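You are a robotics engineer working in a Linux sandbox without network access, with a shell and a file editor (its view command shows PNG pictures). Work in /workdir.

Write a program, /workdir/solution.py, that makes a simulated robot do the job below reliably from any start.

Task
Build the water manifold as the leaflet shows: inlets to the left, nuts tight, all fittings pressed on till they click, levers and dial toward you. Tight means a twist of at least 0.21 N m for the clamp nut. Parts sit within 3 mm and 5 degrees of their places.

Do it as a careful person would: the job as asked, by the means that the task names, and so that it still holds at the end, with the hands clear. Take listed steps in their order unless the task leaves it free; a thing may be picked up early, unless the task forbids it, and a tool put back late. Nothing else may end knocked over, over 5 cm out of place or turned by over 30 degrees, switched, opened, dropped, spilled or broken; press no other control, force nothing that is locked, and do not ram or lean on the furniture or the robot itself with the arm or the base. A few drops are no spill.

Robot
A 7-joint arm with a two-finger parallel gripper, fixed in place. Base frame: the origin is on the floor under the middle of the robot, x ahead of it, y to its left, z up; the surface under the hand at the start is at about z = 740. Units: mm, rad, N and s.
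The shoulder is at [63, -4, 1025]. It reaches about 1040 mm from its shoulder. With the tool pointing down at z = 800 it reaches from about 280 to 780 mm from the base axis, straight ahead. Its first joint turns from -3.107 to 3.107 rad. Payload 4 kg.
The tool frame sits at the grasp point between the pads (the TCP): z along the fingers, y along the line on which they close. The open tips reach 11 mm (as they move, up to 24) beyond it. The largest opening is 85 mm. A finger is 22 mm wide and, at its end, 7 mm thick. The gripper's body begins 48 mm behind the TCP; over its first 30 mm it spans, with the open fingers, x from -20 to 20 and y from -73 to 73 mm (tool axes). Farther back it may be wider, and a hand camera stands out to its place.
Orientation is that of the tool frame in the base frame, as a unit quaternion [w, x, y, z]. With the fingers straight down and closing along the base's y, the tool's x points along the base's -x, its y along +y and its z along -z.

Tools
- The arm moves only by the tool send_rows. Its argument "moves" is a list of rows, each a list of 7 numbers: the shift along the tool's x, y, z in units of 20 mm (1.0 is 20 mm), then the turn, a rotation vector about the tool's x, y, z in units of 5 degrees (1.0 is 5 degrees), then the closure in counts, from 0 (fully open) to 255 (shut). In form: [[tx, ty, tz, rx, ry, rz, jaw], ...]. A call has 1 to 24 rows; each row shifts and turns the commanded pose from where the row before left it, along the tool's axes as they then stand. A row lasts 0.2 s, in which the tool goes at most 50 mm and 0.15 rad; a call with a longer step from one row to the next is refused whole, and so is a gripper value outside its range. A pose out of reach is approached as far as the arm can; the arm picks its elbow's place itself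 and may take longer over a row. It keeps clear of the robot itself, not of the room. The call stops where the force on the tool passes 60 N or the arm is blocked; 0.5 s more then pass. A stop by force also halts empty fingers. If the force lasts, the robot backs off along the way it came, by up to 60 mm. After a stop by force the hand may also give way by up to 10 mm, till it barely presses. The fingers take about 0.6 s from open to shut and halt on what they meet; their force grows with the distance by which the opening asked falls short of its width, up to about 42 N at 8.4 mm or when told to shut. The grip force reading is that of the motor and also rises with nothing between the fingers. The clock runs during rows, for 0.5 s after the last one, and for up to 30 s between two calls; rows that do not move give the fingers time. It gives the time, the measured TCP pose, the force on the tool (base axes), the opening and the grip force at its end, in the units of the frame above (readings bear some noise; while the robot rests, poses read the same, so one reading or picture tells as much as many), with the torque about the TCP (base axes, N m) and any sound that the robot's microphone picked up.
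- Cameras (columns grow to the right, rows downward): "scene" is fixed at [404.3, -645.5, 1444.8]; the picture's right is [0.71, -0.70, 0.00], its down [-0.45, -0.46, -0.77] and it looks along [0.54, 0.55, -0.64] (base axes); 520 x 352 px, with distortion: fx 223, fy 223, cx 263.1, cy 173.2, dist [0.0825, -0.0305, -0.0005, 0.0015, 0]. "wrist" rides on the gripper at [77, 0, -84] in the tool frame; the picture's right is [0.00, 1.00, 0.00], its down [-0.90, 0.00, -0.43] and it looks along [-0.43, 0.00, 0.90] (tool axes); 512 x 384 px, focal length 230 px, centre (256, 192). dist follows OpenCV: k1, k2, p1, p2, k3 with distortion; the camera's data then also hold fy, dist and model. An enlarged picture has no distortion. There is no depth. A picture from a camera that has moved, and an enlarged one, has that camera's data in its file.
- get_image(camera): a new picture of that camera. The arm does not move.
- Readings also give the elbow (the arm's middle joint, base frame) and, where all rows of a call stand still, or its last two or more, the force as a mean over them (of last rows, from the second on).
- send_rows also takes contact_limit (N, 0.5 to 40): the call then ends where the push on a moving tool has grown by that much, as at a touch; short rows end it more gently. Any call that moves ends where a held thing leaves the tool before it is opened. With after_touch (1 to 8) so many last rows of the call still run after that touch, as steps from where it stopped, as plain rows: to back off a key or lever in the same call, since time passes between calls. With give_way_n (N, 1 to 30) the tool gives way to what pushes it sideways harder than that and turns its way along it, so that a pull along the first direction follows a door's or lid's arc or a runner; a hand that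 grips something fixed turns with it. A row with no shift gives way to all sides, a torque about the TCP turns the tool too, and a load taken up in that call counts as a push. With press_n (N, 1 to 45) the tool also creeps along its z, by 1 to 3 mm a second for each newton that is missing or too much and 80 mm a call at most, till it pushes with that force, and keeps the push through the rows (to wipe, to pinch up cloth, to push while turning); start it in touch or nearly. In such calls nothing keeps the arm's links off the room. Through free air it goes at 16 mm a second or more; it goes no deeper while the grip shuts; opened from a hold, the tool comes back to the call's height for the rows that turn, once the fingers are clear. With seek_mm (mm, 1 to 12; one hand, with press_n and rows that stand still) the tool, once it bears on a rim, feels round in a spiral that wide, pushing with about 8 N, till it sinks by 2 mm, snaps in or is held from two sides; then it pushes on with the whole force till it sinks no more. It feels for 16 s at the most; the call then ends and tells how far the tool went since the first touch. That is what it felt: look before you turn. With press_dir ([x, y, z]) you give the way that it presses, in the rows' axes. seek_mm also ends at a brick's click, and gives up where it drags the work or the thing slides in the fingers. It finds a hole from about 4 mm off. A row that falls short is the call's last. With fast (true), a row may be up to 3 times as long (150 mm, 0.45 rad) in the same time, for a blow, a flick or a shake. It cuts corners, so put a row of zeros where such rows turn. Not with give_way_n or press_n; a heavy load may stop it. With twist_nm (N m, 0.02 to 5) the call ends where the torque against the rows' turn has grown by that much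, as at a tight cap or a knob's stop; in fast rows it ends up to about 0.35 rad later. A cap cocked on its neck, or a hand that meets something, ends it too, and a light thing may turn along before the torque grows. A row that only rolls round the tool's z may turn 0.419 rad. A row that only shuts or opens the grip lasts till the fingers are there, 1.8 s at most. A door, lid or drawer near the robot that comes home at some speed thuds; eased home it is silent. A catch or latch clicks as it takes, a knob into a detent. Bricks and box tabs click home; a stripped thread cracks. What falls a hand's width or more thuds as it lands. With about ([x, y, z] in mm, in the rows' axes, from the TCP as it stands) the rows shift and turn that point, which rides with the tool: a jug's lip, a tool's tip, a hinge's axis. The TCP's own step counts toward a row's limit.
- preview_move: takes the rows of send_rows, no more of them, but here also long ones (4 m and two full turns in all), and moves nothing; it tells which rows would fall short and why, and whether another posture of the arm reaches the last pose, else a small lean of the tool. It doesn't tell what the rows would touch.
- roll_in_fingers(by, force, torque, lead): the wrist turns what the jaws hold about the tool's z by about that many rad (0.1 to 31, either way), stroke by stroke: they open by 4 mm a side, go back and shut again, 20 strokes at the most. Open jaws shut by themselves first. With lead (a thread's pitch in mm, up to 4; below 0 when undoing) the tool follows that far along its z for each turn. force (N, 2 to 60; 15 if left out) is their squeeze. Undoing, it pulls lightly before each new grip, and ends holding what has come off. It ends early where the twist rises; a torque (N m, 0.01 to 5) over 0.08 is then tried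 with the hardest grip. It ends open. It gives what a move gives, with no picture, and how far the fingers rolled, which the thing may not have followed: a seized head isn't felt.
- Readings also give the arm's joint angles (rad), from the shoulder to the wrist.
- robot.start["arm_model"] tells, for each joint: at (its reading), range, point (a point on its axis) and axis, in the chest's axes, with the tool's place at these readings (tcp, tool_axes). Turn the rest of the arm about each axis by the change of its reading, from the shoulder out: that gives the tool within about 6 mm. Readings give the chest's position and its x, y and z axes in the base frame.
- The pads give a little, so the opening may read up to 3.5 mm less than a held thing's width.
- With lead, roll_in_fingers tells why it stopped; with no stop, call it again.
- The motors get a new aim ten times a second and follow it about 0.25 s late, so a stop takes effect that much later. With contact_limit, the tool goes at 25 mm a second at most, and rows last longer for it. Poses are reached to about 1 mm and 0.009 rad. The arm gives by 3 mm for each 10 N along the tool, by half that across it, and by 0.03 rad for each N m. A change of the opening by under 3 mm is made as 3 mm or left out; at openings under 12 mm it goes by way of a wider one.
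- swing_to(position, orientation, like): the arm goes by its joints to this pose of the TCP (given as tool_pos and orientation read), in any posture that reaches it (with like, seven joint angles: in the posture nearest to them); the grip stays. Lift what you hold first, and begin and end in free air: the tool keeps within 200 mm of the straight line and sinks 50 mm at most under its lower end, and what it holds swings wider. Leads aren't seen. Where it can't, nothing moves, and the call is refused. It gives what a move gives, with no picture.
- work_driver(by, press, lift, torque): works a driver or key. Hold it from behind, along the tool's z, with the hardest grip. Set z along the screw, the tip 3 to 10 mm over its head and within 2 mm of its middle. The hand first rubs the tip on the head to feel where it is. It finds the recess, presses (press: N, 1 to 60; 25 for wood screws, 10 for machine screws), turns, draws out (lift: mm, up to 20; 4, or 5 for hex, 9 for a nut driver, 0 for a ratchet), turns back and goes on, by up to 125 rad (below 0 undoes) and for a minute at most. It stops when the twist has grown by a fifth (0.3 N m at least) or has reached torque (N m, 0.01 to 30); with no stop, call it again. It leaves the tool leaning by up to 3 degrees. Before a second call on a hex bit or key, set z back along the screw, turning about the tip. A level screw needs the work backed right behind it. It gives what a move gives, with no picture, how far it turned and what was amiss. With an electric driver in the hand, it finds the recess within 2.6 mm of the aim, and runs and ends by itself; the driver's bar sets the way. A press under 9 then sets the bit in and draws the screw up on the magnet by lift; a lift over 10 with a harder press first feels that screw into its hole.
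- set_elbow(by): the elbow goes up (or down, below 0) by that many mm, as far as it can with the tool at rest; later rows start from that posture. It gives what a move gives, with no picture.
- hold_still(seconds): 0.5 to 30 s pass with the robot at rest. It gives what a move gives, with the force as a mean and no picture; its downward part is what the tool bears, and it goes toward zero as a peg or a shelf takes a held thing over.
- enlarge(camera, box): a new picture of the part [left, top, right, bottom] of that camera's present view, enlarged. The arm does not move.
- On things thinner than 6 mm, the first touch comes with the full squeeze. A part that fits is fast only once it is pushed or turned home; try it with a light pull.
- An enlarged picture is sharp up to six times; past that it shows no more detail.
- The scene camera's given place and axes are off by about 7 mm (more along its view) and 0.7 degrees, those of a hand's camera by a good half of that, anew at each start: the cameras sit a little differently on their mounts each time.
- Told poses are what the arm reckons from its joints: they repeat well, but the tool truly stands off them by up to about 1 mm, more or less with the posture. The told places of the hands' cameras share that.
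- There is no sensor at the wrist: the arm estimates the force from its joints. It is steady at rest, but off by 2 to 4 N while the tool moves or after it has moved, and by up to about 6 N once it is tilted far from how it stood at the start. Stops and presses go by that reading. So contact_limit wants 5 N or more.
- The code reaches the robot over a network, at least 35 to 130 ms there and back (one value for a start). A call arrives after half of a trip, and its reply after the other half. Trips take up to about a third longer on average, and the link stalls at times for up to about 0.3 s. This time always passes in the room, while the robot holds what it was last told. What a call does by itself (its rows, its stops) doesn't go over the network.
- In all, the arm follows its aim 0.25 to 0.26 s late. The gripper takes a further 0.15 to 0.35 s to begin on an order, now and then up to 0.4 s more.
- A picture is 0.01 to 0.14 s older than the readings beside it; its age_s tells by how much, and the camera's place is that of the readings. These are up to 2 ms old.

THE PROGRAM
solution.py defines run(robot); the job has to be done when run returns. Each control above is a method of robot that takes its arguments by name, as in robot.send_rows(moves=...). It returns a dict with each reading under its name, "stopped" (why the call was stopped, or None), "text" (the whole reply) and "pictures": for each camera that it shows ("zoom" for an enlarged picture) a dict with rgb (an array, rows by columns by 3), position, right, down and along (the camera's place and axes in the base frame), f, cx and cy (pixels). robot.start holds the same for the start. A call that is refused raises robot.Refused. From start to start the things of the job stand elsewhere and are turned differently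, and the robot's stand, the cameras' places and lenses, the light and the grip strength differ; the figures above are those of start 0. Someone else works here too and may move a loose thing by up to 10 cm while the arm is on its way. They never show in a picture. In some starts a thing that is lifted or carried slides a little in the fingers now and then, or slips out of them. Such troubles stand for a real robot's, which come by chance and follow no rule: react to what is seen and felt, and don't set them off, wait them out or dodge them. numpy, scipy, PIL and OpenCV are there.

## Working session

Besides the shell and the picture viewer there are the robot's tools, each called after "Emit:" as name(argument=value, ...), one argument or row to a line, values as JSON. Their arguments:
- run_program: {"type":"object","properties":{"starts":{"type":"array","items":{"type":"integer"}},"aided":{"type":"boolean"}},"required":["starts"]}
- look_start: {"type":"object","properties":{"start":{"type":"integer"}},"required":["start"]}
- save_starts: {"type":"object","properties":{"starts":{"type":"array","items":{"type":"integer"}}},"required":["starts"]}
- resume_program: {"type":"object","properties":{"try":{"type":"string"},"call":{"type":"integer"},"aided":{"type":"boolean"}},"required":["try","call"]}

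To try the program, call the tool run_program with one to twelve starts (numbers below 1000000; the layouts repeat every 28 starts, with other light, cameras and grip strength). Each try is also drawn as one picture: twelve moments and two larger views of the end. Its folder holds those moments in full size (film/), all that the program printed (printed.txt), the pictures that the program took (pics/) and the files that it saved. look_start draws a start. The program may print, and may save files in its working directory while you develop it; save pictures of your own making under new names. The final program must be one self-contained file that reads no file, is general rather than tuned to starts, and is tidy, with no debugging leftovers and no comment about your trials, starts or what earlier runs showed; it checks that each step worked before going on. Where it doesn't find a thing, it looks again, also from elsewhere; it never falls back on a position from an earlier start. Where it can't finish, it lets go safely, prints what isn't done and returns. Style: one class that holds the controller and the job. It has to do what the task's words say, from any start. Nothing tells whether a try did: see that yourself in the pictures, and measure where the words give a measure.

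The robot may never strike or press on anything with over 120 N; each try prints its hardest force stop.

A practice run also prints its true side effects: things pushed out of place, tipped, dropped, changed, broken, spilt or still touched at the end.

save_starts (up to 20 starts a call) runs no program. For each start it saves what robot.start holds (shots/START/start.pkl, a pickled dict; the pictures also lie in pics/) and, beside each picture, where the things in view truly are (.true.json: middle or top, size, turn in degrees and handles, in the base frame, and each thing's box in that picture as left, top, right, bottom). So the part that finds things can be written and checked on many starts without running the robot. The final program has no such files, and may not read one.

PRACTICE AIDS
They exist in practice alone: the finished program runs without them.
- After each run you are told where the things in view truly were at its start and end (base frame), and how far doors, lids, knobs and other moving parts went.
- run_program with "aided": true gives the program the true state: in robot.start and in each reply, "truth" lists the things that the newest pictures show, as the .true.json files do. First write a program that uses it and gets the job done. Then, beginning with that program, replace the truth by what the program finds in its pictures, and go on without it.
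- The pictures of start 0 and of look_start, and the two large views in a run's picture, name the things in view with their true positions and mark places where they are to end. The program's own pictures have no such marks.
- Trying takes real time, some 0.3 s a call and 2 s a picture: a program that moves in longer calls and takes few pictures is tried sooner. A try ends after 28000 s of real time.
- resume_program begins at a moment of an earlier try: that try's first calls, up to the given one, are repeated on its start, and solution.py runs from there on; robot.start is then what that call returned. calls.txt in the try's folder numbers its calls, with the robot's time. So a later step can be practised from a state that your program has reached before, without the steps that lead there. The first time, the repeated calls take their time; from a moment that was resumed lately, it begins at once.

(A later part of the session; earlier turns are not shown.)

```bash
cd /workdir; cat dev/find.py; cat dev/head.py; cat dev/sum.sh
```

```text
# ---------------------------------------------------------------- finding things on the table

def likeness(chart, paint):
    """How much each cell of a chart looks like a paint, from 0 to 1."""
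    light, colour, cell = chart.tones[..., 0], chart.tones[..., 1:], chart.cell
    strength = np.linalg.norm(colour, axis=2)
    grey = np.clip((0.09 - strength) / 0.04, 0, 1)
    if paint == "black":
        dark = np.clip((-0.4 - light) / 0.3, 0, 1) * np.clip((0.16 - strength) / 0.06, 0, 1)
        wide = cv2.morphologyEx((dark > 0.5).astype(np.uint8), cv2.MORPH_OPEN, np.ones((int(52 / cell),) * 2))
        return dark * (cv2.dilate(wide, np.ones((int(40 / cell),) * 2)) == 0)
    if paint == "hole":
        return np.clip((ndimage.grey_closing(light, int(13 / cell) | 1) - light - 0.15) / 0.3, 0, 1)
    if paint == "paper":
        busy = cv2.blur(np.linalg.norm(chart.edges, axis=2), (int(30 / cell),) * 2)
        white = cv2.blur(np.clip(light / 0.12, 0, 1) * grey, (int(30 / cell),) * 2)
        return np.clip((busy - 0.15) / 0.15, 0, 1) * np.clip(white / 0.3, 0, 1)
    if paint == "white":
        coarse = cv2.resize(light, None, fx=cell / 8, fy=cell / 8, interpolation=cv2.INTER_AREA)
        around = cv2.resize(ndimage.median_filter(coarse, 9), light.shape[::-1])
        return np.clip((light - around - 0.02) / 0.1, 0, 1) * grey
    wanted = TONES[PAINT[paint], 1:]
    along = colour @ unit(wanted)
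    vivid = np.clip(along / np.linalg.norm(wanted) / 0.25 - 0.8, 0, 1)
    return vivid * np.clip((along / (strength + 1e-6) - 0.84) / 0.08, 0, 1)


def grain(tones):
    """Two maps that hold the direction of edges as a doubled angle; faint edges count less."""
    weighed = tones * np.float32((0.5, 1, 1))
    dx, dy = (cv2.Sobel(weighed, cv2.CV_32F, *order, ksize=1, scale=0.5) for order in ((1, 0), (0, 1)))
    xx, yy, xy = (cv2.transform(term, np.ones((1, 3))) for term in (dx * dx, dy * dy, dx * dy))
    total = xx + yy + 0.015 ** 2
    return cv2.merge([(xx - yy) / total, 2 * xy / total])


def chart_of(views, middle, half, cell=2.0):
    """Lays pictures flat on a level rectangle round a point; each cell comes from the one that shows it best."""
    xs, ys = (np.arange(middle[k] - half[k], middle[k] + half[k], cell) for k in (0, 1))
    points = np.stack(np.meshgrid(xs, ys, [middle[2]]), -1)[:, :, 0]
    cells = points.shape[:2]
    chart = Record(points=points, cell=cell, tones=np.zeros((*cells, 3), np.float32), paints={},
                   edges=np.zeros((*cells, 2), np.float32), source=np.full(cells, -1),
                   eyes=[view.pose[:3, 3] for view in views])
    best = np.zeros(cells)
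    for index, view in enumerate(views):
        local = apply(inverse(view.pose), points)
        worth = shown(view, local) * view.f * (view.pose[2, 3] - middle[2]) ** 2 / np.linalg.norm(local, axis=2) ** 3
        better = worth > best
        if better.any():
            blur = 0.4 * cell * np.median(view.f / local[better, 2])
            tones = sample(cv2.GaussianBlur(view.tones, (0, 0), blur), project(view, local))
            chart.tones[better], chart.edges[better] = tones[better], grain(tones)[better]
            best[better], chart.source[better] = worth[better], index
    chart.free = chart.source >= 0
    return chart


def flatten(corners, eye, corner, cell):
    """Where points fall on a chart as seen from an eye, in sixteenths of a cell."""
    flat = eye[:2] + (corners - eye)[:, :2] * (eye[2] - corner[2]) / np.maximum(eye[2] - corners[:, 2:], 20)
    return np.round((flat - corner[:2]) / cell * 16).astype(np.int32)


def cover(chart, solids, pose):
    """Strikes the cells that a known thing takes up off a chart."""
    for index, eye in enumerate(chart.eyes):
        mask = np.zeros(chart.free.shape, np.uint8)
        for _, corners in solids:
            hull = cv2.convexHull(flatten(apply(pose, corners), eye, chart.points[0, 0], chart.cell))
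            cv2.fillConvexPoly(mask, hull, 1, cv2.LINE_8, 4)
        chart.free &= (cv2.dilate(mask, np.ones((5, 5))) == 0) | (chart.source != index)


def sketch(form, pose, eye, corner, size, cell):
    """Paints a shape as a chart would show it from an eye. Gives the paints and their tones."""
    paints, shade = np.zeros((size, size), np.uint8), np.zeros((size, size), np.float32)
    solids = [(paint, apply(pose, corners)) for paint, corners in form.solids]
    solids.sort(key=lambda solid: (round(solid[1][:, 2].mean()), -np.linalg.norm(solid[1].mean(0) - eye)))
    for paint, corners in solids:
        marks = flatten(corners, eye, corner, cell)
        hull = cv2.convexHull(marks)
        cv2.fillConvexPoly(paints, hull, paint, cv2.LINE_8, 4)
        cv2.fillConvexPoly(shade, hull, -0.3, cv2.LINE_8, 4)
        axis = corners[len(corners) // 2:].mean(0) - corners[:len(corners) // 2].mean(0)
        if axis[2] > 0.95 * np.linalg.norm(axis):
            cv2.fillConvexPoly(shade, marks[len(marks) // 2:], 0.3, cv2.LINE_8, 4)
    tones = TONES.astype(np.float32)[paints]
    tones[..., 0] += shade
    return paints, tones


def template_of(kind, paints, tones, cell):
    """Weights that rate a piece of a chart: the key paints inside and not round them, and edges along the outline."""
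    layers, ring = [], np.ones((2 * int(np.ceil(5 / cell)) + 1,) * 2, np.uint8)
    for paint, weight in kind.keys.items():
        inside = (paints == PAINT[paint]).astype(np.uint8)
        around = cv2.dilate(inside, ring) - inside
        layers.append(weight * (inside / max(inside.sum(), 1) - 0.7 * around / max(around.sum(), 1)))
    edges = grain(cv2.GaussianBlur(tones, (0, 0), 0.5))
    edges *= (1 - sum(kind.keys.values())) / max(np.linalg.norm(edges, axis=2).sum(), 1)
    return np.dstack(layers + [edges]).astype(np.float32)


def search(chart, kind, rests, floor, allowed, most):
    """Allowed places of a chart where a thing seems to rest on a floor in one of some ways: (score, pose)."""
    for paint in kind.keys:
        if paint not in chart.paints:
            chart.paints[paint] = likeness(chart, paint).astype(np.float32)
    thin = max(1, round(kind.form.radius / 45 / chart.cell))
    features = np.dstack([chart.paints[paint] for paint in kind.keys] + [chart.edges]) * chart.free[..., None]
    features = cv2.blur(features, (thin | 1,) * 2)[::thin, ::thin]
    cell, points, source = chart.cell * thin, chart.points[::thin, ::thin], chart.source[::thin, ::thin]
    rim = int((np.linalg.norm(kind.form.corners, axis=1).max() + 12) / cell)
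    size, window = 2 * rim + 1, (rim // 2 | 1,) * 2
    pieces = sliding_window_view(np.pad(features, ((rim, rim), (rim, rim), (0, 0))), (size, size, features.shape[2]))

    def templates(poses, at, eye):
        corner = at - (rim * cell, rim * cell, 0)
        drawn = (sketch(kind.form, shift(*at[:2], floor) @ pose, eye, corner, size, cell) for pose in poses)
        return np.array([template_of(kind, paints, tones, cell) for paints, tones in drawn])

    def rate(cells, bank):
        flat, batches = bank.reshape(len(bank), -1).T, np.array_split(cells, len(cells) // 100 + 1)
        return np.vstack([pieces[batch[:, 0], batch[:, 1]].reshape(len(batch), len(flat)) @ flat for batch in batches])

    step, trials = min(12.0, np.degrees(2 * cell / kind.form.radius)), []
    for rest in rests:
        period = kind.period if abs(rest[2, 2]) > 0.9 else 360
        trials += [turn(Z, yaw) @ rest for yaw in np.linspace(0, period, int(np.ceil(period / step)), endpoint=False)]
    bank = templates(trials, points[0, 0], points[0, 0] + 450 * Z)
    usual = cv2.blur((bank[-1, ..., 0] > 0).astype(np.float32), window)[rim, rim]
    hopeful = allowed[::thin, ::thin] & (source >= 0) & (cv2.blur(features[..., 0], window) > 0.3 * usual)
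    cells = np.argwhere(hopeful)
    cells = cells[cells.sum(1) % 2 == 0]
    scores, found = rate(cells, bank), []
    rough = scores.max(1)
    while len(found) < most and np.any(rough > 0.2):
        peak = np.argmax(rough)
        rough[np.linalg.norm(cells - cells[peak], axis=1) < max(22, 0.3 * kind.form.radius) / cell] = 0
        likely, at = [trials[index] for index in np.argsort(-scores[peak])[:14]], tuple(cells[peak])
        near = np.clip(cells[peak] + np.argwhere(np.ones((11, 11))) - 5, 0, np.array(hopeful.shape) - 1)
        exact = rate(near, templates(likely, points[at], chart.eyes[source[at]]))
        where, which = np.unravel_index(np.argmax(exact), exact.shape)
        found.append((float(exact.max()), shift(*points[tuple(near[where])][:2], floor) @ likely[which]))
    return found


def search_leaflet(chart, floor, allowed):
    """Rough poses of the leaflet: the straight near edge of the largest patch of printed paper."""
    paper = ((likeness(chart, "paper") > 0.5) & chart.free & allowed).astype(np.uint8)
    for operation, width in ((cv2.MORPH_OPEN, 10), (cv2.MORPH_CLOSE, 70), (cv2.MORPH_OPEN, 50)):
        disc = cv2.getStructuringElement(cv2.MORPH_ELLIPSE, (int(width / chart.cell) | 1,) * 2)
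        paper = cv2.morphologyEx(paper, operation, disc)
    count, labels, sizes, _ = cv2.connectedComponentsWithStats(paper)
    found = []
    for label in 1 + np.argsort(-sizes[1:count, cv2.CC_STAT_AREA])[:2]:
        points, edges = chart.points[labels == label], []
        for yaw in heading(points.mean(0)) + np.arange(-60, 61):
            depth, along, _ = (points @ turn(Z, yaw)[:3, :3]).T
            for front in np.percentile(depth, (0.5, 2, 5)):
                step = np.sum(np.sign(depth - front) * (np.abs(depth - front) < 14))
                edges.append((step, yaw, front, np.percentile(along[depth < front + 45], (1, 99)).mean()))
        _, yaw, front, along = max(edges)
        share = len(points) / sizes[1:count, cv2.CC_STAT_AREA].max()
        score = 0.7 * min(1.0, max(edges)[0] * chart.cell ** 2 / (14 * 380)) * share ** 0.25
        if score > 0.3:
            found += [(score, turn(Z, yaw) @ shift(front + 4, along + aside, floor)) for aside in range(-72, 73, 18)]
    return found
"""Builds the water manifold of the leaflet with one arm and its wrist camera.

The parts are modelled as convex solids. They are found in a survey of the table and measured again from close by,
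on the table, in the hand and on their seats. A part that lies wrong or out of reach is first stood up or drawn nearer.
Every step is checked by sight, force or sound, and tried again if it did not work.
"""
#!/bin/bash
# sum.sh RUNNO : troubles of each start in short
for d in /workdir/runs/$1_start*; do echo "== ${d##*_} $(grep -c ' pick ' $d/log.txt) picks, $(grep -c wiggle $d/log.txt) wiggles, $(grep -c ' enter ' $d/log.txt) enters, last $(grep '== step' $d/log.txt | tail -1 | cut -d' ' -f6-8)"
grep 'TROUB\|DROP\|LOST\|NOPATH' $d/log.txt | grep -v 'TROUB.*(call ' | sed -E 's/ [0-9]+s p[0-9]+//; s/TROUBLE InterruptedError\(\) .*\((\w+ [0-9]+)\)\)/T \1/; s/\.[0-9]([] ])/\1/g' | cut -c1-90 | head -${2:-10} | tr '\n' ';'; echo; done
```

Emit:
run_program(
  starts=[75,76,77,78,79,80,81,82,83,84,85,86],
)

```text
start 75: the program ran to its end; ended at 2041 s after 1211 calls; force stops 0; side effects: none; picture: runs/036_start75/film.png
truly, at the start (base frame, mm): red manifold bar middle [652.0, 162.0, 762.0], turned 87.0 degrees; blue manifold bar middle [580.0, 93.0, 762.0], turned -91.0 degrees; clamp strap middle [596.0, 578.0, 745.0], turned -22.0 degrees; clamp strap middle [695.0, -107.0, 745.0], turned -57.0 degrees; red push-fit valve middle [658.0, 422.0, 751.0], turned -126.0 degrees; red push-fit valve middle [567.0, 487.0, 751.0], turned -143.0 degrees; white stop cap middle [595.0, 393.0, 753.0], turned -13.0 degrees; red push-fit valve middle [467.0, 421.0, 751.0], turned 99.0 degrees; red push-fit valve middle [349.0, 532.0, 751.0], turned 87.0 degrees; white stop cap middle [431.0, 494.0, 753.0], turned 133.0 degrees; blue push-fit valve middle [356.0, -349.0, 751.0], turned -176.0 degrees; blue push-fit valve middle [341.0, -36.0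, 751.0], turned 155.0 degrees; blue push-fit valve middle [362.0, -198.0, 751.0], turned -80.0 degrees; pressure gauge middle [478.0, -317.0, 751.0], turned 6.0 degrees; blue push-fit valve middle [600.0, -270.0, 751.0], turned 62.0 degrees; blue push-fit valve middle [556.0, -186.0, 751.0], turned -63.0 degrees
truly, at the end (base frame, mm): red manifold bar middle [501.0, 114.0, 786.0], turned -90.0 degrees; blue manifold bar middle [420.0, 113.0, 786.0], turned -90.0 degrees; clamp strap middle [461.0, -50.0, 795.0], turned 0.0 degrees; clamp strap middle [460.0, 250.0, 795.0], turned 0.0 degrees; red push-fit valve middle [494.0, 211.0, 822.0], turned -90.0 degrees; red push-fit valve middle [494.0, 35.0, 822.0], turned -91.0 degrees; white stop cap middle [501.0, 123.0, 806.0], turned 46.0 degrees; red push-fit valve middle [494.0, 79.0, 822.0], turned -89.0 degrees; red push-fit valve middle [494.0, 167.0, 822.0], turned -90.0 degrees; white stop cap middle [500.0, -9.0, 806.0], turned -166.0 degrees; blue push-fit valve middle [413.0, 122.0, 822.0], turned -89.0 degrees; blue push-fit valve middle [414.0, 34.0, 822.0], turned -90.0 degrees; blue push-fit valve middle [414.0, 166.0, 822.0], turned -90.0 degrees; pressure gauge middle [420.0, 78.0, 827.0], turned -90.0 degrees; blue push-fit valve middle [414.0, -10.0, 822.0], turned -90.0 degrees; blue push-fit valve middle [414.0, 210.0, 822.0], turned -90.0 degrees
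troubles 2 calls 1209 t 2040 cpu 93 wall 2252

start 76: the program ran to its end; ended at 1913 s after 1093 calls; force stops 0; side effects: none; picture: runs/036_start76/film.png
truly, at the start (base frame, mm): red manifold bar middle [417.0, 563.0, 762.0], turned -51.0 degrees; blue manifold bar middle [385.0, 496.0, 762.0], turned -46.0 degrees; clamp strap middle [190.0, 781.0, 745.0], turned -138.0 degrees; clamp strap middle [655.0, 393.0, 745.0], turned 178.0 degrees; red push-fit valve middle [132.0, 449.0, 751.0], turned -170.0 degrees; red push-fit valve middle [18.0, 724.0, 751.0], turned 39.0 degrees; white stop cap middle [-17.0, 651.0, 753.0], turned 22.0 degrees; red push-fit valve middle [23.0, 832.0, 751.0], turned 110.0 degrees; red push-fit valve middle [123.0, 581.0, 751.0], turned -168.0 degrees; white stop cap middle [136.0, 664.0, 753.0], turned -90.0 degrees; blue push-fit valve middle [549.0, 207.0, 751.0], turned 138.0 degrees; blue push-fit valve middle [717.0, 150.0, 751.0], turned -133.0 degrees; blue push-fit valve middle [660.0, 208.0, 751.0], turned -107.0 degrees; pressure gauge middle [413.0, 172.0, 751.0], turned -49.0 degrees; blue push-fit valve middle [485.0, 276.0, 753.0], turned -59.0 degrees; blue push-fit valve middle [573.0, 128.0, 751.0], turned -131.0 degrees
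truly, at the end (base frame, mm): red manifold bar middle [345.0, 433.0, 786.0], turned -45.0 degrees; blue manifold bar middle [288.0, 378.0, 786.0], turned -45.0 degrees; clamp strap middle [432.0, 290.0, 795.0], turned -135.0 degrees; clamp strap middle [220.0, 502.0, 795.0], turned -135.0 degrees; red push-fit valve middle [303.0, 466.0, 823.0], turned -45.0 degrees; red push-fit valve middle [272.0, 497.0, 822.0], turned -45.0 degrees; white stop cap middle [432.0, 347.0, 806.0], turned 2.0 degrees; red push-fit valve middle [396.0, 373.0, 822.0], turned -44.0 degrees; red push-fit valve middle [365.0, 404.0, 822.0], turned -44.0 degrees; white stop cap middle [338.0, 440.0, 806.0], turned 15.0 degrees; blue push-fit valve middle [246.0, 411.0, 822.0], turned -45.0 degrees; blue push-fit valve middle [370.0, 286.0, 822.0], turned -45.0 degrees; blue push-fit valve middle [339.0, 317.0, 822.0], turned -44.0 degrees; pressure gauge middle [313.0, 353.0, 827.0], turned -45.0 degrees; blue push-fit valve middle [215.0, 442.0, 822.0], turned -45.0 degrees; blue push-fit valve middle [277.0, 379.0, 822.0], turned -45.0 degrees
troubles 2 calls 1093 t 1913 cpu 99 wall 2125

start 77: the program ran to its end; ended at 1691 s after 1004 calls; force stops 0; side effects: none; picture: runs/036_start77/film.png
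truly, at the start (base frame, mm): red manifold bar middle [545.0, 410.0, 762.0], turned 134.0 degrees; blue manifold bar middle [505.0, 378.0, 762.0], turned -45.0 degrees; clamp strap middle [26.0, 563.0, 745.0], turned -46.0 degrees; clamp strap middle [865.0, 151.0, 745.0], turned 56.0 degrees; red push-fit valve middle [205.0, 367.0, 751.0], turned -18.0 degrees; red push-fit valve middle [112.0, 562.0, 751.0], turned 134.0 degrees; red push-fit valve middle [248.0, 637.0, 751.0], turned -143.0 degrees; red push-fit valve middle [289.0, 553.0, 751.0], turned -64.0 degrees; white stop cap middle [428.0, 718.0, 753.0], turned -62.0 degrees; blue push-fit valve middle [496.0, 56.0, 751.0], turned 109.0 degrees; blue push-fit valve middle [733.0, 240.0, 751.0], turned -140.0 degrees; blue push-fit valve middle [641.0, 5.0, 751.0], turned -102.0 degrees; pressure gauge middle [699.0, 68.0, 751.0], turned -135.0 degrees; blue push-fit valve middle [652.0, 162.0, 751.0], turned -26.0 degrees; blue push-fit valve middle [722.0, -69.0, 751.0], turned -113.0 degrees; clamp nut middle [767.0, 309.0, 749.0], turned -163.0 degrees
truly, at the end (base frame, mm): red manifold bar middle [416.0, 362.0, 786.0], turned -45.0 degrees; blue manifold bar middle [359.0, 306.0, 786.0], turned -45.0 degrees; clamp strap middle [290.0, 431.0, 795.0], turned -135.0 degrees; clamp strap middle [503.0, 219.0, 795.0], turned 45.0 degrees; red push-fit valve middle [436.0, 333.0, 822.0], turned -46.0 degrees; red push-fit valve middle [467.0, 302.0, 822.0], turned -46.0 degrees; white stop cap middle [503.0, 275.0, 806.0], turned -106.0 degrees; blue push-fit valve middle [317.0, 339.0, 822.0], turned -45.0 degrees; blue push-fit valve middle [286.0, 370.0, 822.0], turned -44.0 degrees;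 pressure gauge middle [699.0, 68.0, 751.0], turned -135.0 degrees; blue push-fit valve middle [753.0, 15.0, 759.0], turned -131.0 degrees; clamp nut middle [502.0, 219.0, 809.0], turned 106.0 degrees
Not finished: the blue valve would not go in. Still to be put in: blue valve, gauge
troubles 28 calls 950 t 1691 cpu 55 wall 1809

start 78: the program ran to its end; ended at 2141 s after 1221 calls; force stops 0; side effects: none; picture: runs/036_start78/film.png
truly, at the start (base frame, mm): red manifold bar middle [492.0, 577.0, 762.0], turned -36.0 degrees; blue manifold bar middle [491.0, 463.0, 762.0], turned -43.0 degrees; clamp strap middle [284.0, 749.0, 745.0], turned -28.0 degrees; clamp strap middle [743.0, 431.0, 745.0], turned 52.0 degrees; red push-fit valve middle [213.0, 694.0, 751.0], turned 162.0 degrees; red push-fit valve middle [53.0, 634.0, 751.0], turned 44.0 degrees; white stop cap middle [153.0, 462.0, 753.0], turned -30.0 degrees; red push-fit valve middle [234.0, 359.0, 751.0], turned 10.0 degrees; red push-fit valve middle [96.0, 711.0, 751.0], turned 79.0 degrees; white stop cap middle [146.0, 590.0, 753.0], turned -4.0 degrees; blue push-fit valve middle [449.0, 216.0, 753.0], turned -128.0 degrees; blue push-fit valve middle [712.0, 108.0, 751.0], turned -139.0 degrees; blue push-fit valve middle [817.0, 181.0, 751.0], turned 130.0 degrees; pressure gauge middle [631.0, 31.0, 751.0], turned -18.0 degrees; blue push-fit valve middle [730.0, 203.0, 751.0], turned -115.0 degrees; blue push-fit valve middle [533.0, 129.0, 751.0], turned -102.0 degrees
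truly, at the end (base frame, mm): red manifold bar middle [415.0, 433.0, 786.0], turned -45.0 degrees; blue manifold bar middle [358.0, 377.0, 786.0], turned -45.0 degrees; clamp strap middle [502.0, 291.0, 795.0], turned -135.0 degrees; clamp strap middle [290.0, 503.0, 795.0], turned 46.0 degrees; red push-fit valve middle [342.0, 497.0, 822.0], turned -47.0 degrees; red push-fit valve middle [435.0, 404.0, 822.0], turned -46.0 degrees; white stop cap middle [409.0, 440.0, 806.0], turned 75.0 degrees; red push-fit valve middle [373.0, 466.0, 822.0], turned -46.0 degrees; red push-fit valve middle [467.0, 373.0, 822.0], turned -45.0 degrees; white stop cap middle [502.0, 347.0, 806.0], turned 104.0 degrees; blue push-fit valve middle [317.0, 410.0, 822.0], turned -43.0 degrees; blue push-fit valve middle [410.0, 317.0, 822.0], turned -45.0 degrees; blue push-fit valve middle [441.0, 286.0, 822.0], turned -46.0 degrees; pressure gauge middle [383.0, 352.0, 827.0], turned -45.0 degrees; blue push-fit valve middle [348.0, 379.0, 822.0], turned -45.0 degrees; blue push-fit valve middle [285.0, 441.0, 822.0], turned -46.0 degrees
troubles 1 calls 1221 t 2141 cpu 79 wall 2425

start 79: the program ran to its end; ended at 2024 s after 1171 calls; force stops 0; side effects: none; picture: runs/036_start79/film.png
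truly, at the start (base frame, mm): red manifold bar middle [525.0, 491.0, 762.0], turned -43.0 degrees; blue manifold bar middle [402.0, 489.0, 762.0], turned -45.0 degrees; clamp strap middle [293.0, 773.0, 745.0], turned -96.0 degrees; clamp strap middle [748.0, 232.0, 745.0], turned -142.0 degrees; red push-fit valve middle [104.0, 742.0, 751.0], turned 74.0 degrees; red push-fit valve middle [285.0, 255.0, 751.0], turned 119.0 degrees; white stop cap middle [99.0, 432.0, 753.0], turned -98.0 degrees; red push-fit valve middle [171.0, 579.0, 751.0], turned 98.0 degrees; red push-fit valve middle [184.0, 379.0, 751.0], turned 151.0 degrees; white stop cap middle [18.0, 682.0, 753.0], turned -29.0 degrees; blue push-fit valve middle [593.0, 58.0, 751.0], turned 24.0 degrees; blue push-fit valve middle [679.0, 109.0, 751.0], turned 157.0 degrees; blue push-fit valve middle [557.0, 228.0, 751.0], turned 171.0 degrees; pressure gauge middle [648.0, 281.0, 751.0], turned 89.0 degrees; blue push-fit valve middle [786.0, 62.0, 751.0], turned 44.0 degrees; blue push-fit valve middle [357.0, 179.0, 751.0], turned 69.0 degrees
truly, at the end (base frame, mm): red manifold bar middle [380.0, 398.0, 786.0], turned -45.0 degrees; blue manifold bar middle [323.0, 342.0, 786.0], turned -45.0 degrees; clamp strap middle [467.0, 255.0, 795.0], turned -135.0 degrees; clamp strap middle [255.0, 467.0, 795.0], turned -135.0 degrees; red push-fit valve middle [400.0, 369.0, 822.0], turned -44.0 degrees; red push-fit valve middle [307.0, 463.0, 822.0], turned -46.0 degrees; white stop cap middle [374.0, 404.0, 806.0], turned 6.0 degrees; red push-fit valve middle [338.0, 431.0, 822.0], turned -44.0 degrees; red push-fit valve middle [431.0, 338.0, 822.0], turned -44.0 degrees; white stop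 cap middle [467.0, 311.0, 806.0], turned 74.0 degrees; blue push-fit valve middle [312.0, 344.0, 822.0], turned -44.0 degrees; blue push-fit valve middle [374.0, 282.0, 822.0], turned -46.0 degrees; blue push-fit valve middle [249.0, 406.0, 822.0], turned -45.0 degrees; pressure gauge middle [347.0, 317.0, 827.0], turned -45.0 degrees; blue push-fit valve middle [405.0, 251.0, 822.0], turned -45.0 degrees; blue push-fit valve middle [281.0, 375.0, 822.0], turned -45.0 degrees
troubles 2 calls 1169 t 2024 cpu 86 wall 2205

start 80: the program ran to its end; ended at 2279 s after 1308 calls; force stops 0; side effects: none; picture: runs/036_start80/film.png
truly, at the start (base frame, mm): red manifold bar middle [583.0, 415.0, 762.0], turned -43.0 degrees; blue manifold bar middle [468.0, 411.0, 762.0], turned -46.0 degrees; clamp strap middle [297.0, 725.0, 745.0], turned 131.0 degrees; clamp strap middle [822.0, 195.0, 745.0], turned 84.0 degrees; red push-fit valve middle [375.0, 194.0, 751.0], turned 130.0 degrees; red push-fit valve middle [265.0, 272.0, 751.0], turned -63.0 degrees; white stop cap middle [109.0, 656.0, 753.0], turned -39.0 degrees; red push-fit valve middle [123.0, 728.0, 751.0], turned -47.0 degrees; red push-fit valve middle [196.0, 552.0, 751.0], turned -84.0 degrees; white stop cap middle [55.0, 477.0, 753.0], turned -173.0 degrees; blue push-fit valve middle [585.0, 157.0, 751.0], turned 74.0 degrees; blue push-fit valve middle [331.0, 237.0, 751.0], turned -171.0 degrees; blue push-fit valve middle [560.0, -8.0, 751.0], turned -62.0 degrees; pressure gauge middle [412.0, 144.0, 751.0], turned -161.0 degrees; blue push-fit valve middle [801.0, 46.0, 751.0], turned -33.0 degrees; blue push-fit valve middle [500.0, 91.0, 751.0], turned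 -106.0 degrees
truly, at the end (base frame, mm): red manifold bar middle [415.0, 363.0, 786.0], turned -45.0 degrees; blue manifold bar middle [358.0, 306.0, 786.0], turned -45.0 degrees; clamp strap middle [291.0, 432.0, 795.0], turned 45.0 degrees; clamp strap middle [503.0, 219.0, 795.0], turned 45.0 degrees; red push-fit valve middle [435.0, 334.0, 822.0], turned -45.0 degrees; red push-fit valve middle [373.0, 396.0, 822.0], turned -44.0 degrees; white stop cap middle [502.0, 276.0, 806.0], turned -60.0 degrees; red push-fit valve middle [466.0, 303.0, 822.0], turned -46.0 degrees; red push-fit valve middle [341.0, 427.0, 822.0], turned -46.0 degrees; white stop cap middle [408.0, 369.0, 806.0], turned 169.0 degrees; blue push-fit valve middle [285.0, 370.0, 822.0], turned -44.0 degrees; blue push-fit valve middle [347.0, 308.0, 822.0], turned -46.0 degrees; blue push-fit valve middle [316.0, 339.0, 822.0], turned -45.0 degrees; pressure gauge middle [383.0, 282.0, 827.0], turned -45.0 degrees; blue push-fit valve middle [441.0, 215.0, 822.0], turned -45.0 degrees; blue push-fit valve middle [409.0, 246.0, 822.0], turned -45.0 degrees
troubles 1 calls 1308 t 2279 cpu 192 wall 2494

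start 81: the program ran to its end; ended at 2231 s after 1264 calls; force stops 0; side effects: none; picture: runs/036_start81/film.png
truly, at the start (base frame, mm): red manifold bar middle [540.0, 431.0, 762.0], turned -40.0 degrees; blue manifold bar middle [470.0, 404.0, 762.0], turned -45.0 degrees; clamp strap middle [206.0, 602.0, 745.0], turned 155.0 degrees; clamp strap middle [630.0, 53.0, 745.0], turned -15.0 degrees; red push-fit valve middle [309.0, 638.0, 751.0], turned 103.0 degrees; red push-fit valve middle [94.0, 512.0, 751.0], turned -107.0 degrees; white stop cap middle [266.0, 757.0, 753.0], turned 76.0 degrees; red push-fit valve middle [119.0, 692.0, 751.0], turned 64.0 degrees; red push-fit valve middle [303.0, 265.0, 751.0], turned 174.0 degrees; white stop cap middle [213.0, 504.0, 753.0], turned -140.0 degrees; blue push-fit valve middle [531.0, 172.0, 751.0], turned -60.0 degrees; blue push-fit valve middle [368.0, 173.0, 751.0], turned -144.0 degrees; blue push-fit valve middle [758.0, 293.0, 751.0], turned -85.0 degrees; pressure gauge middle [723.0, 175.0, 751.0], turned 112.0 degrees; blue push-fit valve middle [718.0, -28.0, 751.0], turned -28.0 degrees; blue push-fit valve middle [433.0, 89.0, 751.0], turned 39.0 degrees
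truly, at the end (base frame, mm): red manifold bar middle [415.0, 363.0, 786.0], turned -45.0 degrees; blue manifold bar middle [359.0, 306.0, 786.0], turned -45.0 degrees; clamp strap middle [291.0, 432.0, 795.0], turned -135.0 degrees; clamp strap middle [503.0, 219.0, 795.0], turned 45.0 degrees; red push-fit valve middle [435.0, 334.0, 822.0], turned -46.0 degrees; red push-fit valve middle [467.0, 302.0, 822.0], turned -45.0 degrees; white stop cap middle [502.0, 276.0, 806.0], turned 0.0 degrees; red push-fit valve middle [342.0, 427.0, 822.0], turned -46.0 degrees; red push-fit valve middle [374.0, 396.0, 822.0], turned -45.0 degrees; white stop cap middle [409.0, 369.0, 806.0], turned -151.0 degrees; blue push-fit valve middle [410.0, 245.0, 823.0], turned -46.0 degrees; blue push-fit valve middle [285.0, 370.0, 822.0], turned -46.0 degrees; blue push-fit valve middle [348.0, 307.0, 822.0], turned -45.0 degrees; pressure gauge middle [383.0, 281.0, 827.0], turned -45.0 degrees; blue push-fit valve middle [441.0, 214.0, 822.0], turned -46.0 degrees; blue push-fit valve middle [317.0, 339.0, 822.0], turned -45.0 degrees
troubles 2 calls 1264 t 2230 cpu 230 wall 2536

start 82: the program ran to its end; ended at 2091 s after 1258 calls; force stops 0; side effects: none; picture: runs/036_start82/film.png
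truly, at the start (base frame, mm): red manifold bar middle [546.0, 409.0, 762.0], turned -45.0 degrees; blue manifold bar middle [506.0, 368.0, 762.0], turned -45.0 degrees; clamp strap middle [329.0, 528.0, 745.0], turned 39.0 degrees; clamp strap middle [614.0, 11.0, 745.0], turned -45.0 degrees; red push-fit valve middle [387.0, 189.0, 751.0], turned -161.0 degrees; red push-fit valve middle [146.0, 763.0, 751.0], turned -50.0 degrees; white stop cap middle [255.0, 669.0, 753.0], turned -5.0 degrees; red push-fit valve middle [51.0, 488.0, 751.0], turned -144.0 degrees; red push-fit valve middle [141.0, 425.0, 751.0], turned -27.0 degrees; white stop cap middle [47.0, 580.0, 753.0], turned -154.0 degrees; blue push-fit valve middle [662.0, 397.0, 751.0], turned 130.0 degrees; blue push-fit valve middle [632.0, 89.0, 751.0], turned -66.0 degrees; blue push-fit valve middle [679.0, 176.0, 751.0], turned 68.0 degrees; pressure gauge middle [816.0, 113.0, 751.0], turned 48.0 degrees; blue push-fit valve middle [746.0, 218.0, 751.0], turned -2.0 degrees; blue push-fit valve middle [769.0, -101.0, 751.0], turned -18.0 degrees
truly, at the end (base frame, mm): red manifold bar middle [451.0, 327.0, 786.0], turned -45.0 degrees; blue manifold bar middle [394.0, 270.0, 786.0], turned -45.0 degrees; clamp strap middle [326.0, 396.0, 795.0], turned 45.0 degrees; clamp strap middle [538.0, 184.0, 795.0], turned 44.0 degrees; red push-fit valve middle [409.0, 360.0, 822.0], turned -45.0 degrees; red push-fit valve middle [378.0, 391.0, 822.0], turned -45.0 degrees; white stop cap middle [445.0, 333.0, 806.0], turned -18.0 degrees; red push-fit valve middle [502.0, 266.0, 822.0], turned -45.0 degrees; red push-fit valve middle [471.0, 298.0, 822.0], turned -44.0 degrees; white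 stop cap middle [538.0, 240.0, 806.0], turned -166.0 degrees; blue push-fit valve middle [383.0, 272.0, 822.0], turned -45.0 degrees; blue push-fit valve middle [320.0, 334.0, 822.0], turned -45.0 degrees; blue push-fit valve middle [445.0, 210.0, 822.0], turned -45.0 degrees; pressure gauge middle [418.0, 245.0, 827.0], turned -45.0 degrees; blue push-fit valve middle [352.0, 303.0, 822.0], turned -43.0 degrees; blue push-fit valve middle [476.0, 179.0, 822.0], turned -45.0 degrees
troubles 5 calls 1258 t 2090 cpu 87 wall 2231

start 83: the program ran to its end; ended at 1999 s after 1218 calls; force stops 0; side effects: none; picture: runs/036_start83/film.png
truly, at the start (base frame, mm): red manifold bar middle [619.0, 22.0, 762.0], turned -89.0 degrees; blue manifold bar middle [568.0, 3.0, 762.0], turned -90.0 degrees; clamp strap middle [667.0, 316.0, 745.0], turned -88.0 degrees; clamp strap middle [590.0, -282.0, 745.0], turned 97.0 degrees; red push-fit valve middle [400.0, 523.0, 751.0], turned 105.0 degrees; red push-fit valve middle [515.0, 312.0, 751.0], turned 4.0 degrees; white stop cap middle [709.0, 408.0, 753.0], turned 1.0 degrees; red push-fit valve middle [591.0, 259.0, 751.0], turned -119.0 degrees; red push-fit valve middle [506.0, 401.0, 751.0], turned -47.0 degrees; white stop cap middle [370.0, 262.0, 753.0], turned -80.0 degrees; blue push-fit valve middle [363.0, 89.0, 751.0], turned 16.0 degrees; blue push-fit valve middle [384.0, -417.0, 751.0], turned 135.0 degrees; blue push-fit valve middle [608.0, -446.0, 751.0], turned -66.0 degrees; pressure gauge middle [576.0, -537.0, 751.0], turned -15.0 degrees; blue push-fit valve middle [361.0, -232.0, 751.0], turned -1.0 degrees; blue push-fit valve middle [484.0, -498.0, 751.0],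 turned 34.0 degrees
truly, at the end (base frame, mm): red manifold bar middle [500.0, 14.0, 786.0], turned -90.0 degrees; blue manifold bar middle [420.0, 13.0, 786.0], turned -90.0 degrees; clamp strap middle [461.0, -150.0, 795.0], turned 180.0 degrees; clamp strap middle [461.0, 150.0, 795.0], turned -180.0 degrees; red push-fit valve middle [494.0, -65.0, 822.0], turned -89.0 degrees; red push-fit valve middle [494.0, 111.0, 822.0], turned -90.0 degrees; white stop cap middle [500.0, -109.0, 806.0], turned -48.0 degrees; red push-fit valve middle [494.0, 67.0, 822.0], turned -90.0 degrees; red push-fit valve middle [494.0, -21.0, 822.0], turned -90.0 degrees; white stop cap middle [500.0, 23.0, 806.0], turned -20.0 degrees; blue push-fit valve middle [414.0, -66.0, 822.0], turned -90.0 degrees; blue push-fit valve middle [414.0, 66.0, 822.0], turned -90.0 degrees; blue push-fit valve middle [414.0, 22.0, 822.0], turned -91.0 degrees; pressure gauge middle [420.0, -22.0, 827.0], turned -90.0 degrees; blue push-fit valve middle [414.0, 110.0, 822.0], turned -90.0 degrees; blue push-fit valve middle [414.0, -110.0, 822.0], turned -89.0 degrees
troubles 1 calls 1218 t 1999 cpu 72 wall 2137

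start 84: the program ran to its end; ended at 1977 s after 1110 calls; force stops 0; side effects: none; picture: runs/036_start84/film.png
truly, at the start (base frame, mm): red manifold bar middle [625.0, 53.0, 762.0], turned -90.0 degrees; blue manifold bar middle [568.0, 53.0, 762.0], turned -90.0 degrees; clamp strap middle [579.0, 359.0, 745.0], turned -48.0 degrees; clamp strap middle [577.0, -201.0, 745.0], turned -177.0 degrees; red push-fit valve middle [453.0, 432.0, 751.0], turned -12.0 degrees; red push-fit valve middle [683.0, 541.0, 751.0], turned -56.0 degrees; white stop cap middle [321.0, 275.0, 753.0], turned -38.0 degrees; red push-fit valve middle [712.0, 467.0, 751.0], turned 0.0 degrees; red push-fit valve middle [675.0, 138.0, 751.0], turned -178.0 degrees; white stop cap middle [320.0, 154.0, 753.0], turned -30.0 degrees; blue push-fit valve middle [457.0, -201.0, 751.0], turned 180.0 degrees; blue push-fit valve middle [693.0, -19.0, 751.0], turned -100.0 degrees; blue push-fit valve middle [364.0, -73.0, 751.0], turned -8.0 degrees; pressure gauge middle [371.0, -135.0, 751.0], turned 8.0 degrees; blue push-fit valve middle [477.0, -382.0, 751.0], turned -92.0 degrees; blue push-fit valve middle [448.0, -140.0, 753.0], turned -98.0 degrees
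truly, at the end (base frame, mm): red manifold bar middle [501.0, 63.0, 786.0], turned -90.0 degrees; blue manifold bar middle [421.0, 63.0, 786.0], turned -90.0 degrees; clamp strap middle [461.0, -100.0, 795.0], turned -180.0 degrees; clamp strap middle [461.0, 200.0, 795.0], turned -180.0 degrees; red push-fit valve middle [494.0, 116.0, 822.0], turned -91.0 degrees; red push-fit valve middle [494.0, -16.0, 822.0], turned -92.0 degrees; white stop cap middle [501.0, -60.0, 806.0], turned 21.0 degrees; red push-fit valve middle [494.0, 28.0, 822.0], turned -92.0 degrees; red push-fit valve middle [494.0, 160.0, 822.0], turned -89.0 degrees; white stop cap middle [501.0, 72.0, 806.0], turned 27.0 degrees; blue push-fit valve middle [414.0, -16.0, 822.0], turned -90.0 degrees; blue push-fit valve middle [414.0, 116.0, 822.0], turned -91.0 degrees; blue push-fit valve middle [414.0, 160.0, 822.0], turned -90.0 degrees; pressure gauge middle [420.0, 28.0, 827.0], turned -90.0 degrees; blue push-fit valve middle [414.0, 72.0, 822.0], turned -90.0 degrees; blue push-fit valve middle [414.0, -60.0, 822.0], turned -90.0 degrees
troubles 1 calls 1110 t 1976 cpu 198 wall 2231

start 85: the program ran to its end; ended at 2041 s after 1244 calls; force stops 0; side effects: none; picture: runs/036_start85/film.png
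truly, at the start (base frame, mm): red manifold bar middle [675.0, 3.0, 762.0], turned -90.0 degrees; blue manifold bar middle [618.0, 3.0, 762.0], turned -90.0 degrees; clamp strap middle [769.0, 368.0, 745.0], turned -73.0 degrees; clamp strap middle [606.0, -531.0, 745.0], turned -16.0 degrees; red push-fit valve middle [363.0, -84.0, 751.0], turned 21.0 degrees; red push-fit valve middle [568.0, 393.0, 751.0], turned -19.0 degrees; white stop cap middle [674.0, 383.0, 753.0], turned 143.0 degrees; red push-fit valve middle [681.0, 263.0, 751.0], turned 135.0 degrees; red push-fit valve middle [407.0, 321.0, 751.0], turned 141.0 degrees; white stop cap middle [744.0, 88.0, 753.0], turned -93.0 degrees; blue push-fit valve middle [367.0, -236.0, 751.0], turned -165.0 degrees; blue push-fit valve middle [543.0, -345.0, 751.0], turned 58.0 degrees; blue push-fit valve middle [757.0, -275.0, 751.0], turned 158.0 degrees; pressure gauge middle [634.0, -264.0, 751.0], turned 121.0 degrees; blue push-fit valve middle [618.0, -373.0, 751.0], turned -178.0 degrees; blue push-fit valve middle [609.0, -447.0, 751.0], turned 64.0 degrees
truly, at the end (base frame, mm): red manifold bar middle [550.0, 14.0, 786.0], turned -90.0 degrees; blue manifold bar middle [469.0, 14.0, 786.0], turned -90.0 degrees; clamp strap middle [511.0, -150.0, 795.0], turned 180.0 degrees; clamp strap middle [511.0, 150.0, 795.0], turned 0.0 degrees; red push-fit valve middle [544.0, 111.0, 822.0], turned -89.0 degrees; red push-fit valve middle [544.0, -21.0, 822.0], turned -89.0 degrees; white stop cap middle [550.0, -109.0, 806.0], turned 108.0 degrees; red push-fit valve middle [544.0, -65.0, 822.0], turned -89.0 degrees; red push-fit valve middle [544.0, 67.0, 822.0], turned -91.0 degrees;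 white stop cap middle [550.0, 23.0, 806.0], turned 149.0 degrees; blue push-fit valve middle [463.0, 111.0, 822.0], turned -89.0 degrees; blue push-fit valve middle [463.0, 23.0, 822.0], turned -90.0 degrees; blue push-fit valve middle [463.0, -65.0, 822.0], turned -89.0 degrees; pressure gauge middle [469.0, -21.0, 827.0], turned -90.0 degrees; blue push-fit valve middle [463.0, 67.0, 822.0], turned -92.0 degrees; blue push-fit valve middle [463.0, -109.0, 822.0], turned -90.0 degrees
troubles 1 calls 1244 t 2040 cpu 75 wall 2316

start 86: the program ran to its end; ended at 2052 s after 1167 calls; force stops 0; side effects: none; picture: runs/036_start86/film.png
truly, at the start (base frame, mm): red manifold bar middle [678.0, 126.0, 762.0], turned -89.0 degrees; blue manifold bar middle [622.0, 114.0, 762.0], turned -88.0 degrees; clamp strap middle [700.0, 499.0, 745.0], turned -70.0 degrees; clamp strap middle [711.0, -150.0, 745.0], turned 54.0 degrees; red push-fit valve middle [451.0, 590.0, 751.0], turned 77.0 degrees; red push-fit valve middle [632.0, 659.0, 751.0], turned 94.0 degrees; white stop cap middle [586.0, 356.0, 753.0], turned 126.0 degrees; red push-fit valve middle [428.0, 460.0, 751.0], turned 84.0 degrees; red push-fit valve middle [748.0, 283.0, 751.0], turned 3.0 degrees; white stop cap middle [390.0, 135.0, 753.0], turned 89.0 degrees; blue push-fit valve middle [492.0, -214.0, 751.0], turned -72.0 degrees; blue push-fit valve middle [608.0, -253.0, 751.0], turned 115.0 degrees; blue push-fit valve middle [383.0, 50.0, 751.0], turned 140.0 degrees; pressure gauge middle [389.0, -127.0, 751.0], turned -11.0 degrees; blue push-fit valve middle [473.0, -310.0, 751.0], turned -58.0 degrees; blue push-fit valve middle [379.0, -317.0, 751.0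], turned 164.0 degrees
truly, at the end (base frame, mm): red manifold bar middle [551.0, 113.0, 786.0], turned -90.0 degrees; blue manifold bar middle [470.0, 112.0, 786.0], turned -90.0 degrees; clamp strap middle [511.0, -50.0, 795.0], turned -180.0 degrees; clamp strap middle [511.0, 251.0, 795.0], turned 0.0 degrees; red push-fit valve middle [544.0, 78.0, 822.0], turned -89.0 degrees; red push-fit valve middle [544.0, 33.0, 822.0], turned -88.0 degrees; white stop cap middle [551.0, -10.0, 806.0], turned -171.0 degrees; red push-fit valve middle [544.0, 166.0, 822.0], turned -91.0 degrees; red push-fit valve middle [544.0, 210.0, 823.0], turned -89.0 degrees; white stop cap middle [551.0, 122.0, 806.0], turned 151.0 degrees; blue push-fit valve middle [464.0, 209.0, 822.0], turned -89.0 degrees; blue push-fit valve middle [464.0, -10.0, 822.0], turned -89.0 degrees; blue push-fit valve middle [464.0, 34.0, 822.0], turned -90.0 degrees; pressure gauge middle [470.0, 77.0, 827.0], turned -90.0 degrees; blue push-fit valve middle [464.0, 121.0, 822.0], turned -90.0 degrees; blue push-fit valve middle [464.0, 165.0, 822.0], turned -90.0 degrees
troubles 1 calls 1167 t 2052 cpu 156 wall 2202
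```

```bash
cd /workdir; dev/sum.sh 036 8; grep -n "== step 16" runs/036_start77/log.txt; awk '/== step 16/{f=1} f' runs/036_start77/log.txt | cut -c1-220 | head -70
```

```text
== start75 36 picks, 0 wiggles, 18 enters, last 17 gauge cpu
#422 DROP red valve [489 374 793];
== start76 34 picks, 0 wiggles, 18 enters, last 17 gauge cpu
#392 DROP red valve [127 582 803];#493 DROP red valve [254 667 803];
== start77 31 picks, 2 wiggles, 16 enters, last 16 blue valve
#945 TROUBLE RuntimeError('the blue valve would not go in') ((build 1871) (do_step 1848));
== start78 35 picks, 1 wiggles, 19 enters, last 17 gauge cpu
#703 T pick 1574;#707 LOST cap [146 589 752] 0.00 True;
== start79 37 picks, 0 wiggles, 18 enters, last 17 gauge cpu
#687 T put_down 1599;
== start80 39 picks, 0 wiggles, 18 enters, last 17 gauge cpu
#138 T pick 1574;#142 LOST strap [297 726 744] 0.00 True;
== start81 40 picks, 0 wiggles, 18 enters, last 17 gauge cpu
#644 DROP cap [258 741 830];#988 DROP blue valve [551 89 854];
== start82 41 picks, 2 wiggles, 18 enters, last 17 gauge cpu
#321 DROP red valve [399 166 792];#339 DROP red valve [399 161 792];#693 DROP blue valve [601 80 793];#1058 DROP blue valve [611 68 829];#1141 T pick 1574;#1145 LOST gauge [815 113 750] 0.00 True;
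== start83 36 picks, 3 wiggles, 18 enters, last 17 gauge cpu
#1101 DROP gauge [574 -546 791];
== start84 33 picks, 0 wiggles, 18 enters, last 17 gauge cpu
#166 T pick 1574;#171 LOST nut [590 -364 748] 0.00 True;
== start85 38 picks, 3 wiggles, 19 enters, last 17 gauge cpu
#446 DROP red valve [429 341 849];
== start86 34 picks, 6 wiggles, 18 enters, last 17 gauge cpu
#593 T pick 1574;#597 LOST cap [390 136 752] 0.00 True;#679 LOST gauge [391 -125 750] 0.70 False;
242:#930 1635s p168 == step 16 blue valve cpu 54.03
#930 1635s p168 == step 16 blue valve cpu 54.03
#930 1635s p168 plan blue valve [723.7 -70.8 750.4] (to [565.2 77.0 739.9] up) yaw 156 lean 35 w 28 q [0.2 -0.1 1.1 -0.3]
#935 1645s p170 plan blue valve [723.6 -69.9 750.3] (to [565.2 77.0 739.9] up) yaw 157 lean 35 w 28 q [0.2 1.3 0.2 1.3]
#940 1653s p170 pick blue valve 13.60 [-0.3 0.6 -0.1 -0.1 -0.1 0.1]
#942 1658s p170 AWRY [0.6 1.1 1.2 1.3 2.3 -1.3 -0.5]
#944 1663s p170 TROUBLE Refused('it found no way there; nothing moved') ((swing_to 926) (call 783) (call 67) (_answer 53))
#944 1663s p170 AWRY [0.4 0.6 0.9 1.3 1.6 -0.7 -0.4]
#945 1664s p170 TROUBLE Refused('it found no way there; nothing moved') ((swing_to 926) (call 783) (call 67) (_answer 53))
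#945 1664s p170 AWRY [0.5 0.3 0.8 1.7 1.6 -0.5 -0.1]
#945 1664s p170 TROUBLE Refused('it found no way there; nothing moved') ((swing_to 926) (call 783) (call 67) (_answer 53))
#945 1664s p170 AWRY [0.5 0.3 0.8 1.7 1.6 -0.5 -0.1]
#945 1664s p170 TROUBLE Refused('it found no way there; nothing moved') ((swing_to 926) (call 783) (call 67) (_answer 53))
#945 1664s p170 AWRY [0.5 0.3 0.8 1.7 1.6 -0.5 -0.1]
#945 1664s p170 TROUBLE Refused('it found no way there; nothing moved') ((swing_to 926) (call 783) (call 67) (_answer 53))
#945 1664s p170 AWRY [0.5 0.3 0.8 1.7 1.6 -0.5 -0.1]
#945 1664s p170 TROUBLE Refused('it found no way there; nothing moved') ((swing_to 926) (call 783) (call 67) (_answer 53))
#945 1664s p170 AWRY [0.5 0.3 0.8 1.7 1.6 -0.5 -0.1]
#945 1664s p170 TROUBLE Refused('it found no way there; nothing moved') ((swing_to 926) (call 783) (call 67) (_answer 53))
#945 1664s p170 AWRY [0.5 0.3 0.8 1.7 1.6 -0.5 -0.1]
#945 1664s p170 TROUBLE Refused('it found no way there; nothing moved') ((swing_to 926) (call 783) (call 67) (_answer 53))
#945 1664s p170 AWRY [0.5 0.3 0.8 1.7 1.6 -0.5 -0.1]
#945 1664s p170 TROUBLE Refused('it found no way there; nothing moved') ((swing_to 926) (call 783) (call 67) (_answer 53))
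#945 1664s p170 AWRY [0.5 0.3 0.8 1.7 1.6 -0.5 -0.1]
#945 1664s p170 TROUBLE Refused('it found no way there; nothing moved') ((swing_to 926) (call 783) (call 67) (_answer 53))
#945 1664s p170 AWRY [0.5 0.3 0.8 1.7 1.6 -0.5 -0.1]
#945 1664s p170 TROUBLE Refused('it found no way there; nothing moved') ((swing_to 926) (call 783) (call 67) (_answer 53))
#945 1664s p170 AWRY [0.5 0.3 0.8 1.7 1.6 -0.5 -0.1]
#945 1664s p170 TROUBLE Refused('it found no way there; nothing moved') ((swing_to 926) (call 783) (call 67) (_answer 53))
#945 1664s p170 AWRY [0.5 0.3 0.8 1.7 1.6 -0.5 -0.1]
#945 1664s p170 TROUBLE Refused('it found no way there; nothing moved') ((swing_to 926) (call 783) (call 67) (_answer 53))
#945 1664s p170 AWRY [0.5 0.3 0.8 1.7 1.6 -0.5 -0.1]
#945 1664s p170 TROUBLE Refused('it found no way there; nothing moved') ((swing_to 926) (call 783) (call 67) (_answer 53))
#945 1664s p170 AWRY [0.5 0.3 0.8 1.7 1.6 -0.5 -0.1]
#945 1664s p170 TROUBLE Refused('it found no way there; nothing moved') ((swing_to 926) (call 783) (call 67) (_answer 53))
#945 1664s p170 AWRY [0.5 0.3 0.8 1.7 1.6 -0.5 -0.1]
#945 1664s p170 TROUBLE Refused('it found no way there; nothing moved') ((swing_to 926) (call 783) (call 67) (_answer 53))
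#945 1664s p170 AWRY [0.5 0.3 0.8 1.7 1.6 -0.5 -0.1]
#945 1664s p170 TROUBLE Refused('it found no way there; nothing moved') ((swing_to 926) (call 783) (call 67) (_answer 53))
#945 1664s p170 AWRY [0.5 0.3 0.8 1.7 1.6 -0.5 -0.1]
#945 1664s p170 TROUBLE Refused('it found no way there; nothing moved') ((swing_to 926) (call 783) (call 67) (_answer 53))
#945 1664s p170 AWRY [0.5 0.3 0.8 1.7 1.6 -0.5 -0.1]
#945 1664s p170 TROUBLE Refused('it found no way there; nothing moved') ((swing_to 926) (call 783) (call 67) (_answer 53))
#945 1664s p170 AWRY [0.5 0.3 0.8 1.7 1.6 -0.5 -0.1]
#945 1664s p170 TROUBLE Refused('it found no way there; nothing moved') ((swing_to 926) (call 783) (call 67) (_answer 53))
#945 1664s p170 AWRY [0.5 0.3 0.8 1.7 1.6 -0.5 -0.1]
#945 1664s p170 TROUBLE Refused('it found no way there; nothing moved') ((swing_to 926) (call 783) (call 67) (_answer 53))
#945 1664s p170 AWRY [0.5 0.3 0.8 1.7 1.6 -0.5 -0.1]
#945 1664s p170 TROUBLE Refused('it found no way there; nothing moved') ((swing_to 926) (call 783) (call 67) (_answer 53))
#945 1664s p170 AWRY [0.5 0.3 0.8 1.7 1.6 -0.5 -0.1]
#945 1664s p170 TROUBLE Refused('it found no way there; nothing moved') ((swing_to 926) (call 783) (call 67) (_answer 53))
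#945 1664s p170 AWRY [0.5 0.3 0.8 1.7 1.6 -0.5 -0.1]
#945 1664s p170 TROUBLE Refused('it found no way there; nothing moved') ((swing_to 926) (call 783) (call 67) (_answer 53))
#945 1664s p170 TROUBLE RuntimeError('the blue valve would not go in') ((build 1871) (do_step 1848))
#945 1664s p170 AWRY [0.5 0.3 0.8 1.7 1.6 -0.5 -0.1]
#945 1664s p170 TROUBLE Refused('it found no way there; nothing moved') ((swing_to 926) (call 783) (call 67) (_answer 53))
#945 1664s p170 AWRY [0.5 0.3 0.8 1.7 1.6 -0.5 -0.1]
#945 1664s p170 TROUBLE Refused('it found no way there; nothing moved') ((swing_to 926) (call 783) (call 67) (_answer 53))
#945 1664s p170 AWRY [0.5 0.3 0.8 1.7 1.6 -0.5 -0.1]
#945 1664s p170 TROUBLE Refused('it found no way there; nothing moved') ((swing_to 926) (call 783) (call 67) (_answer 53))
#950 1691s p170 end
```

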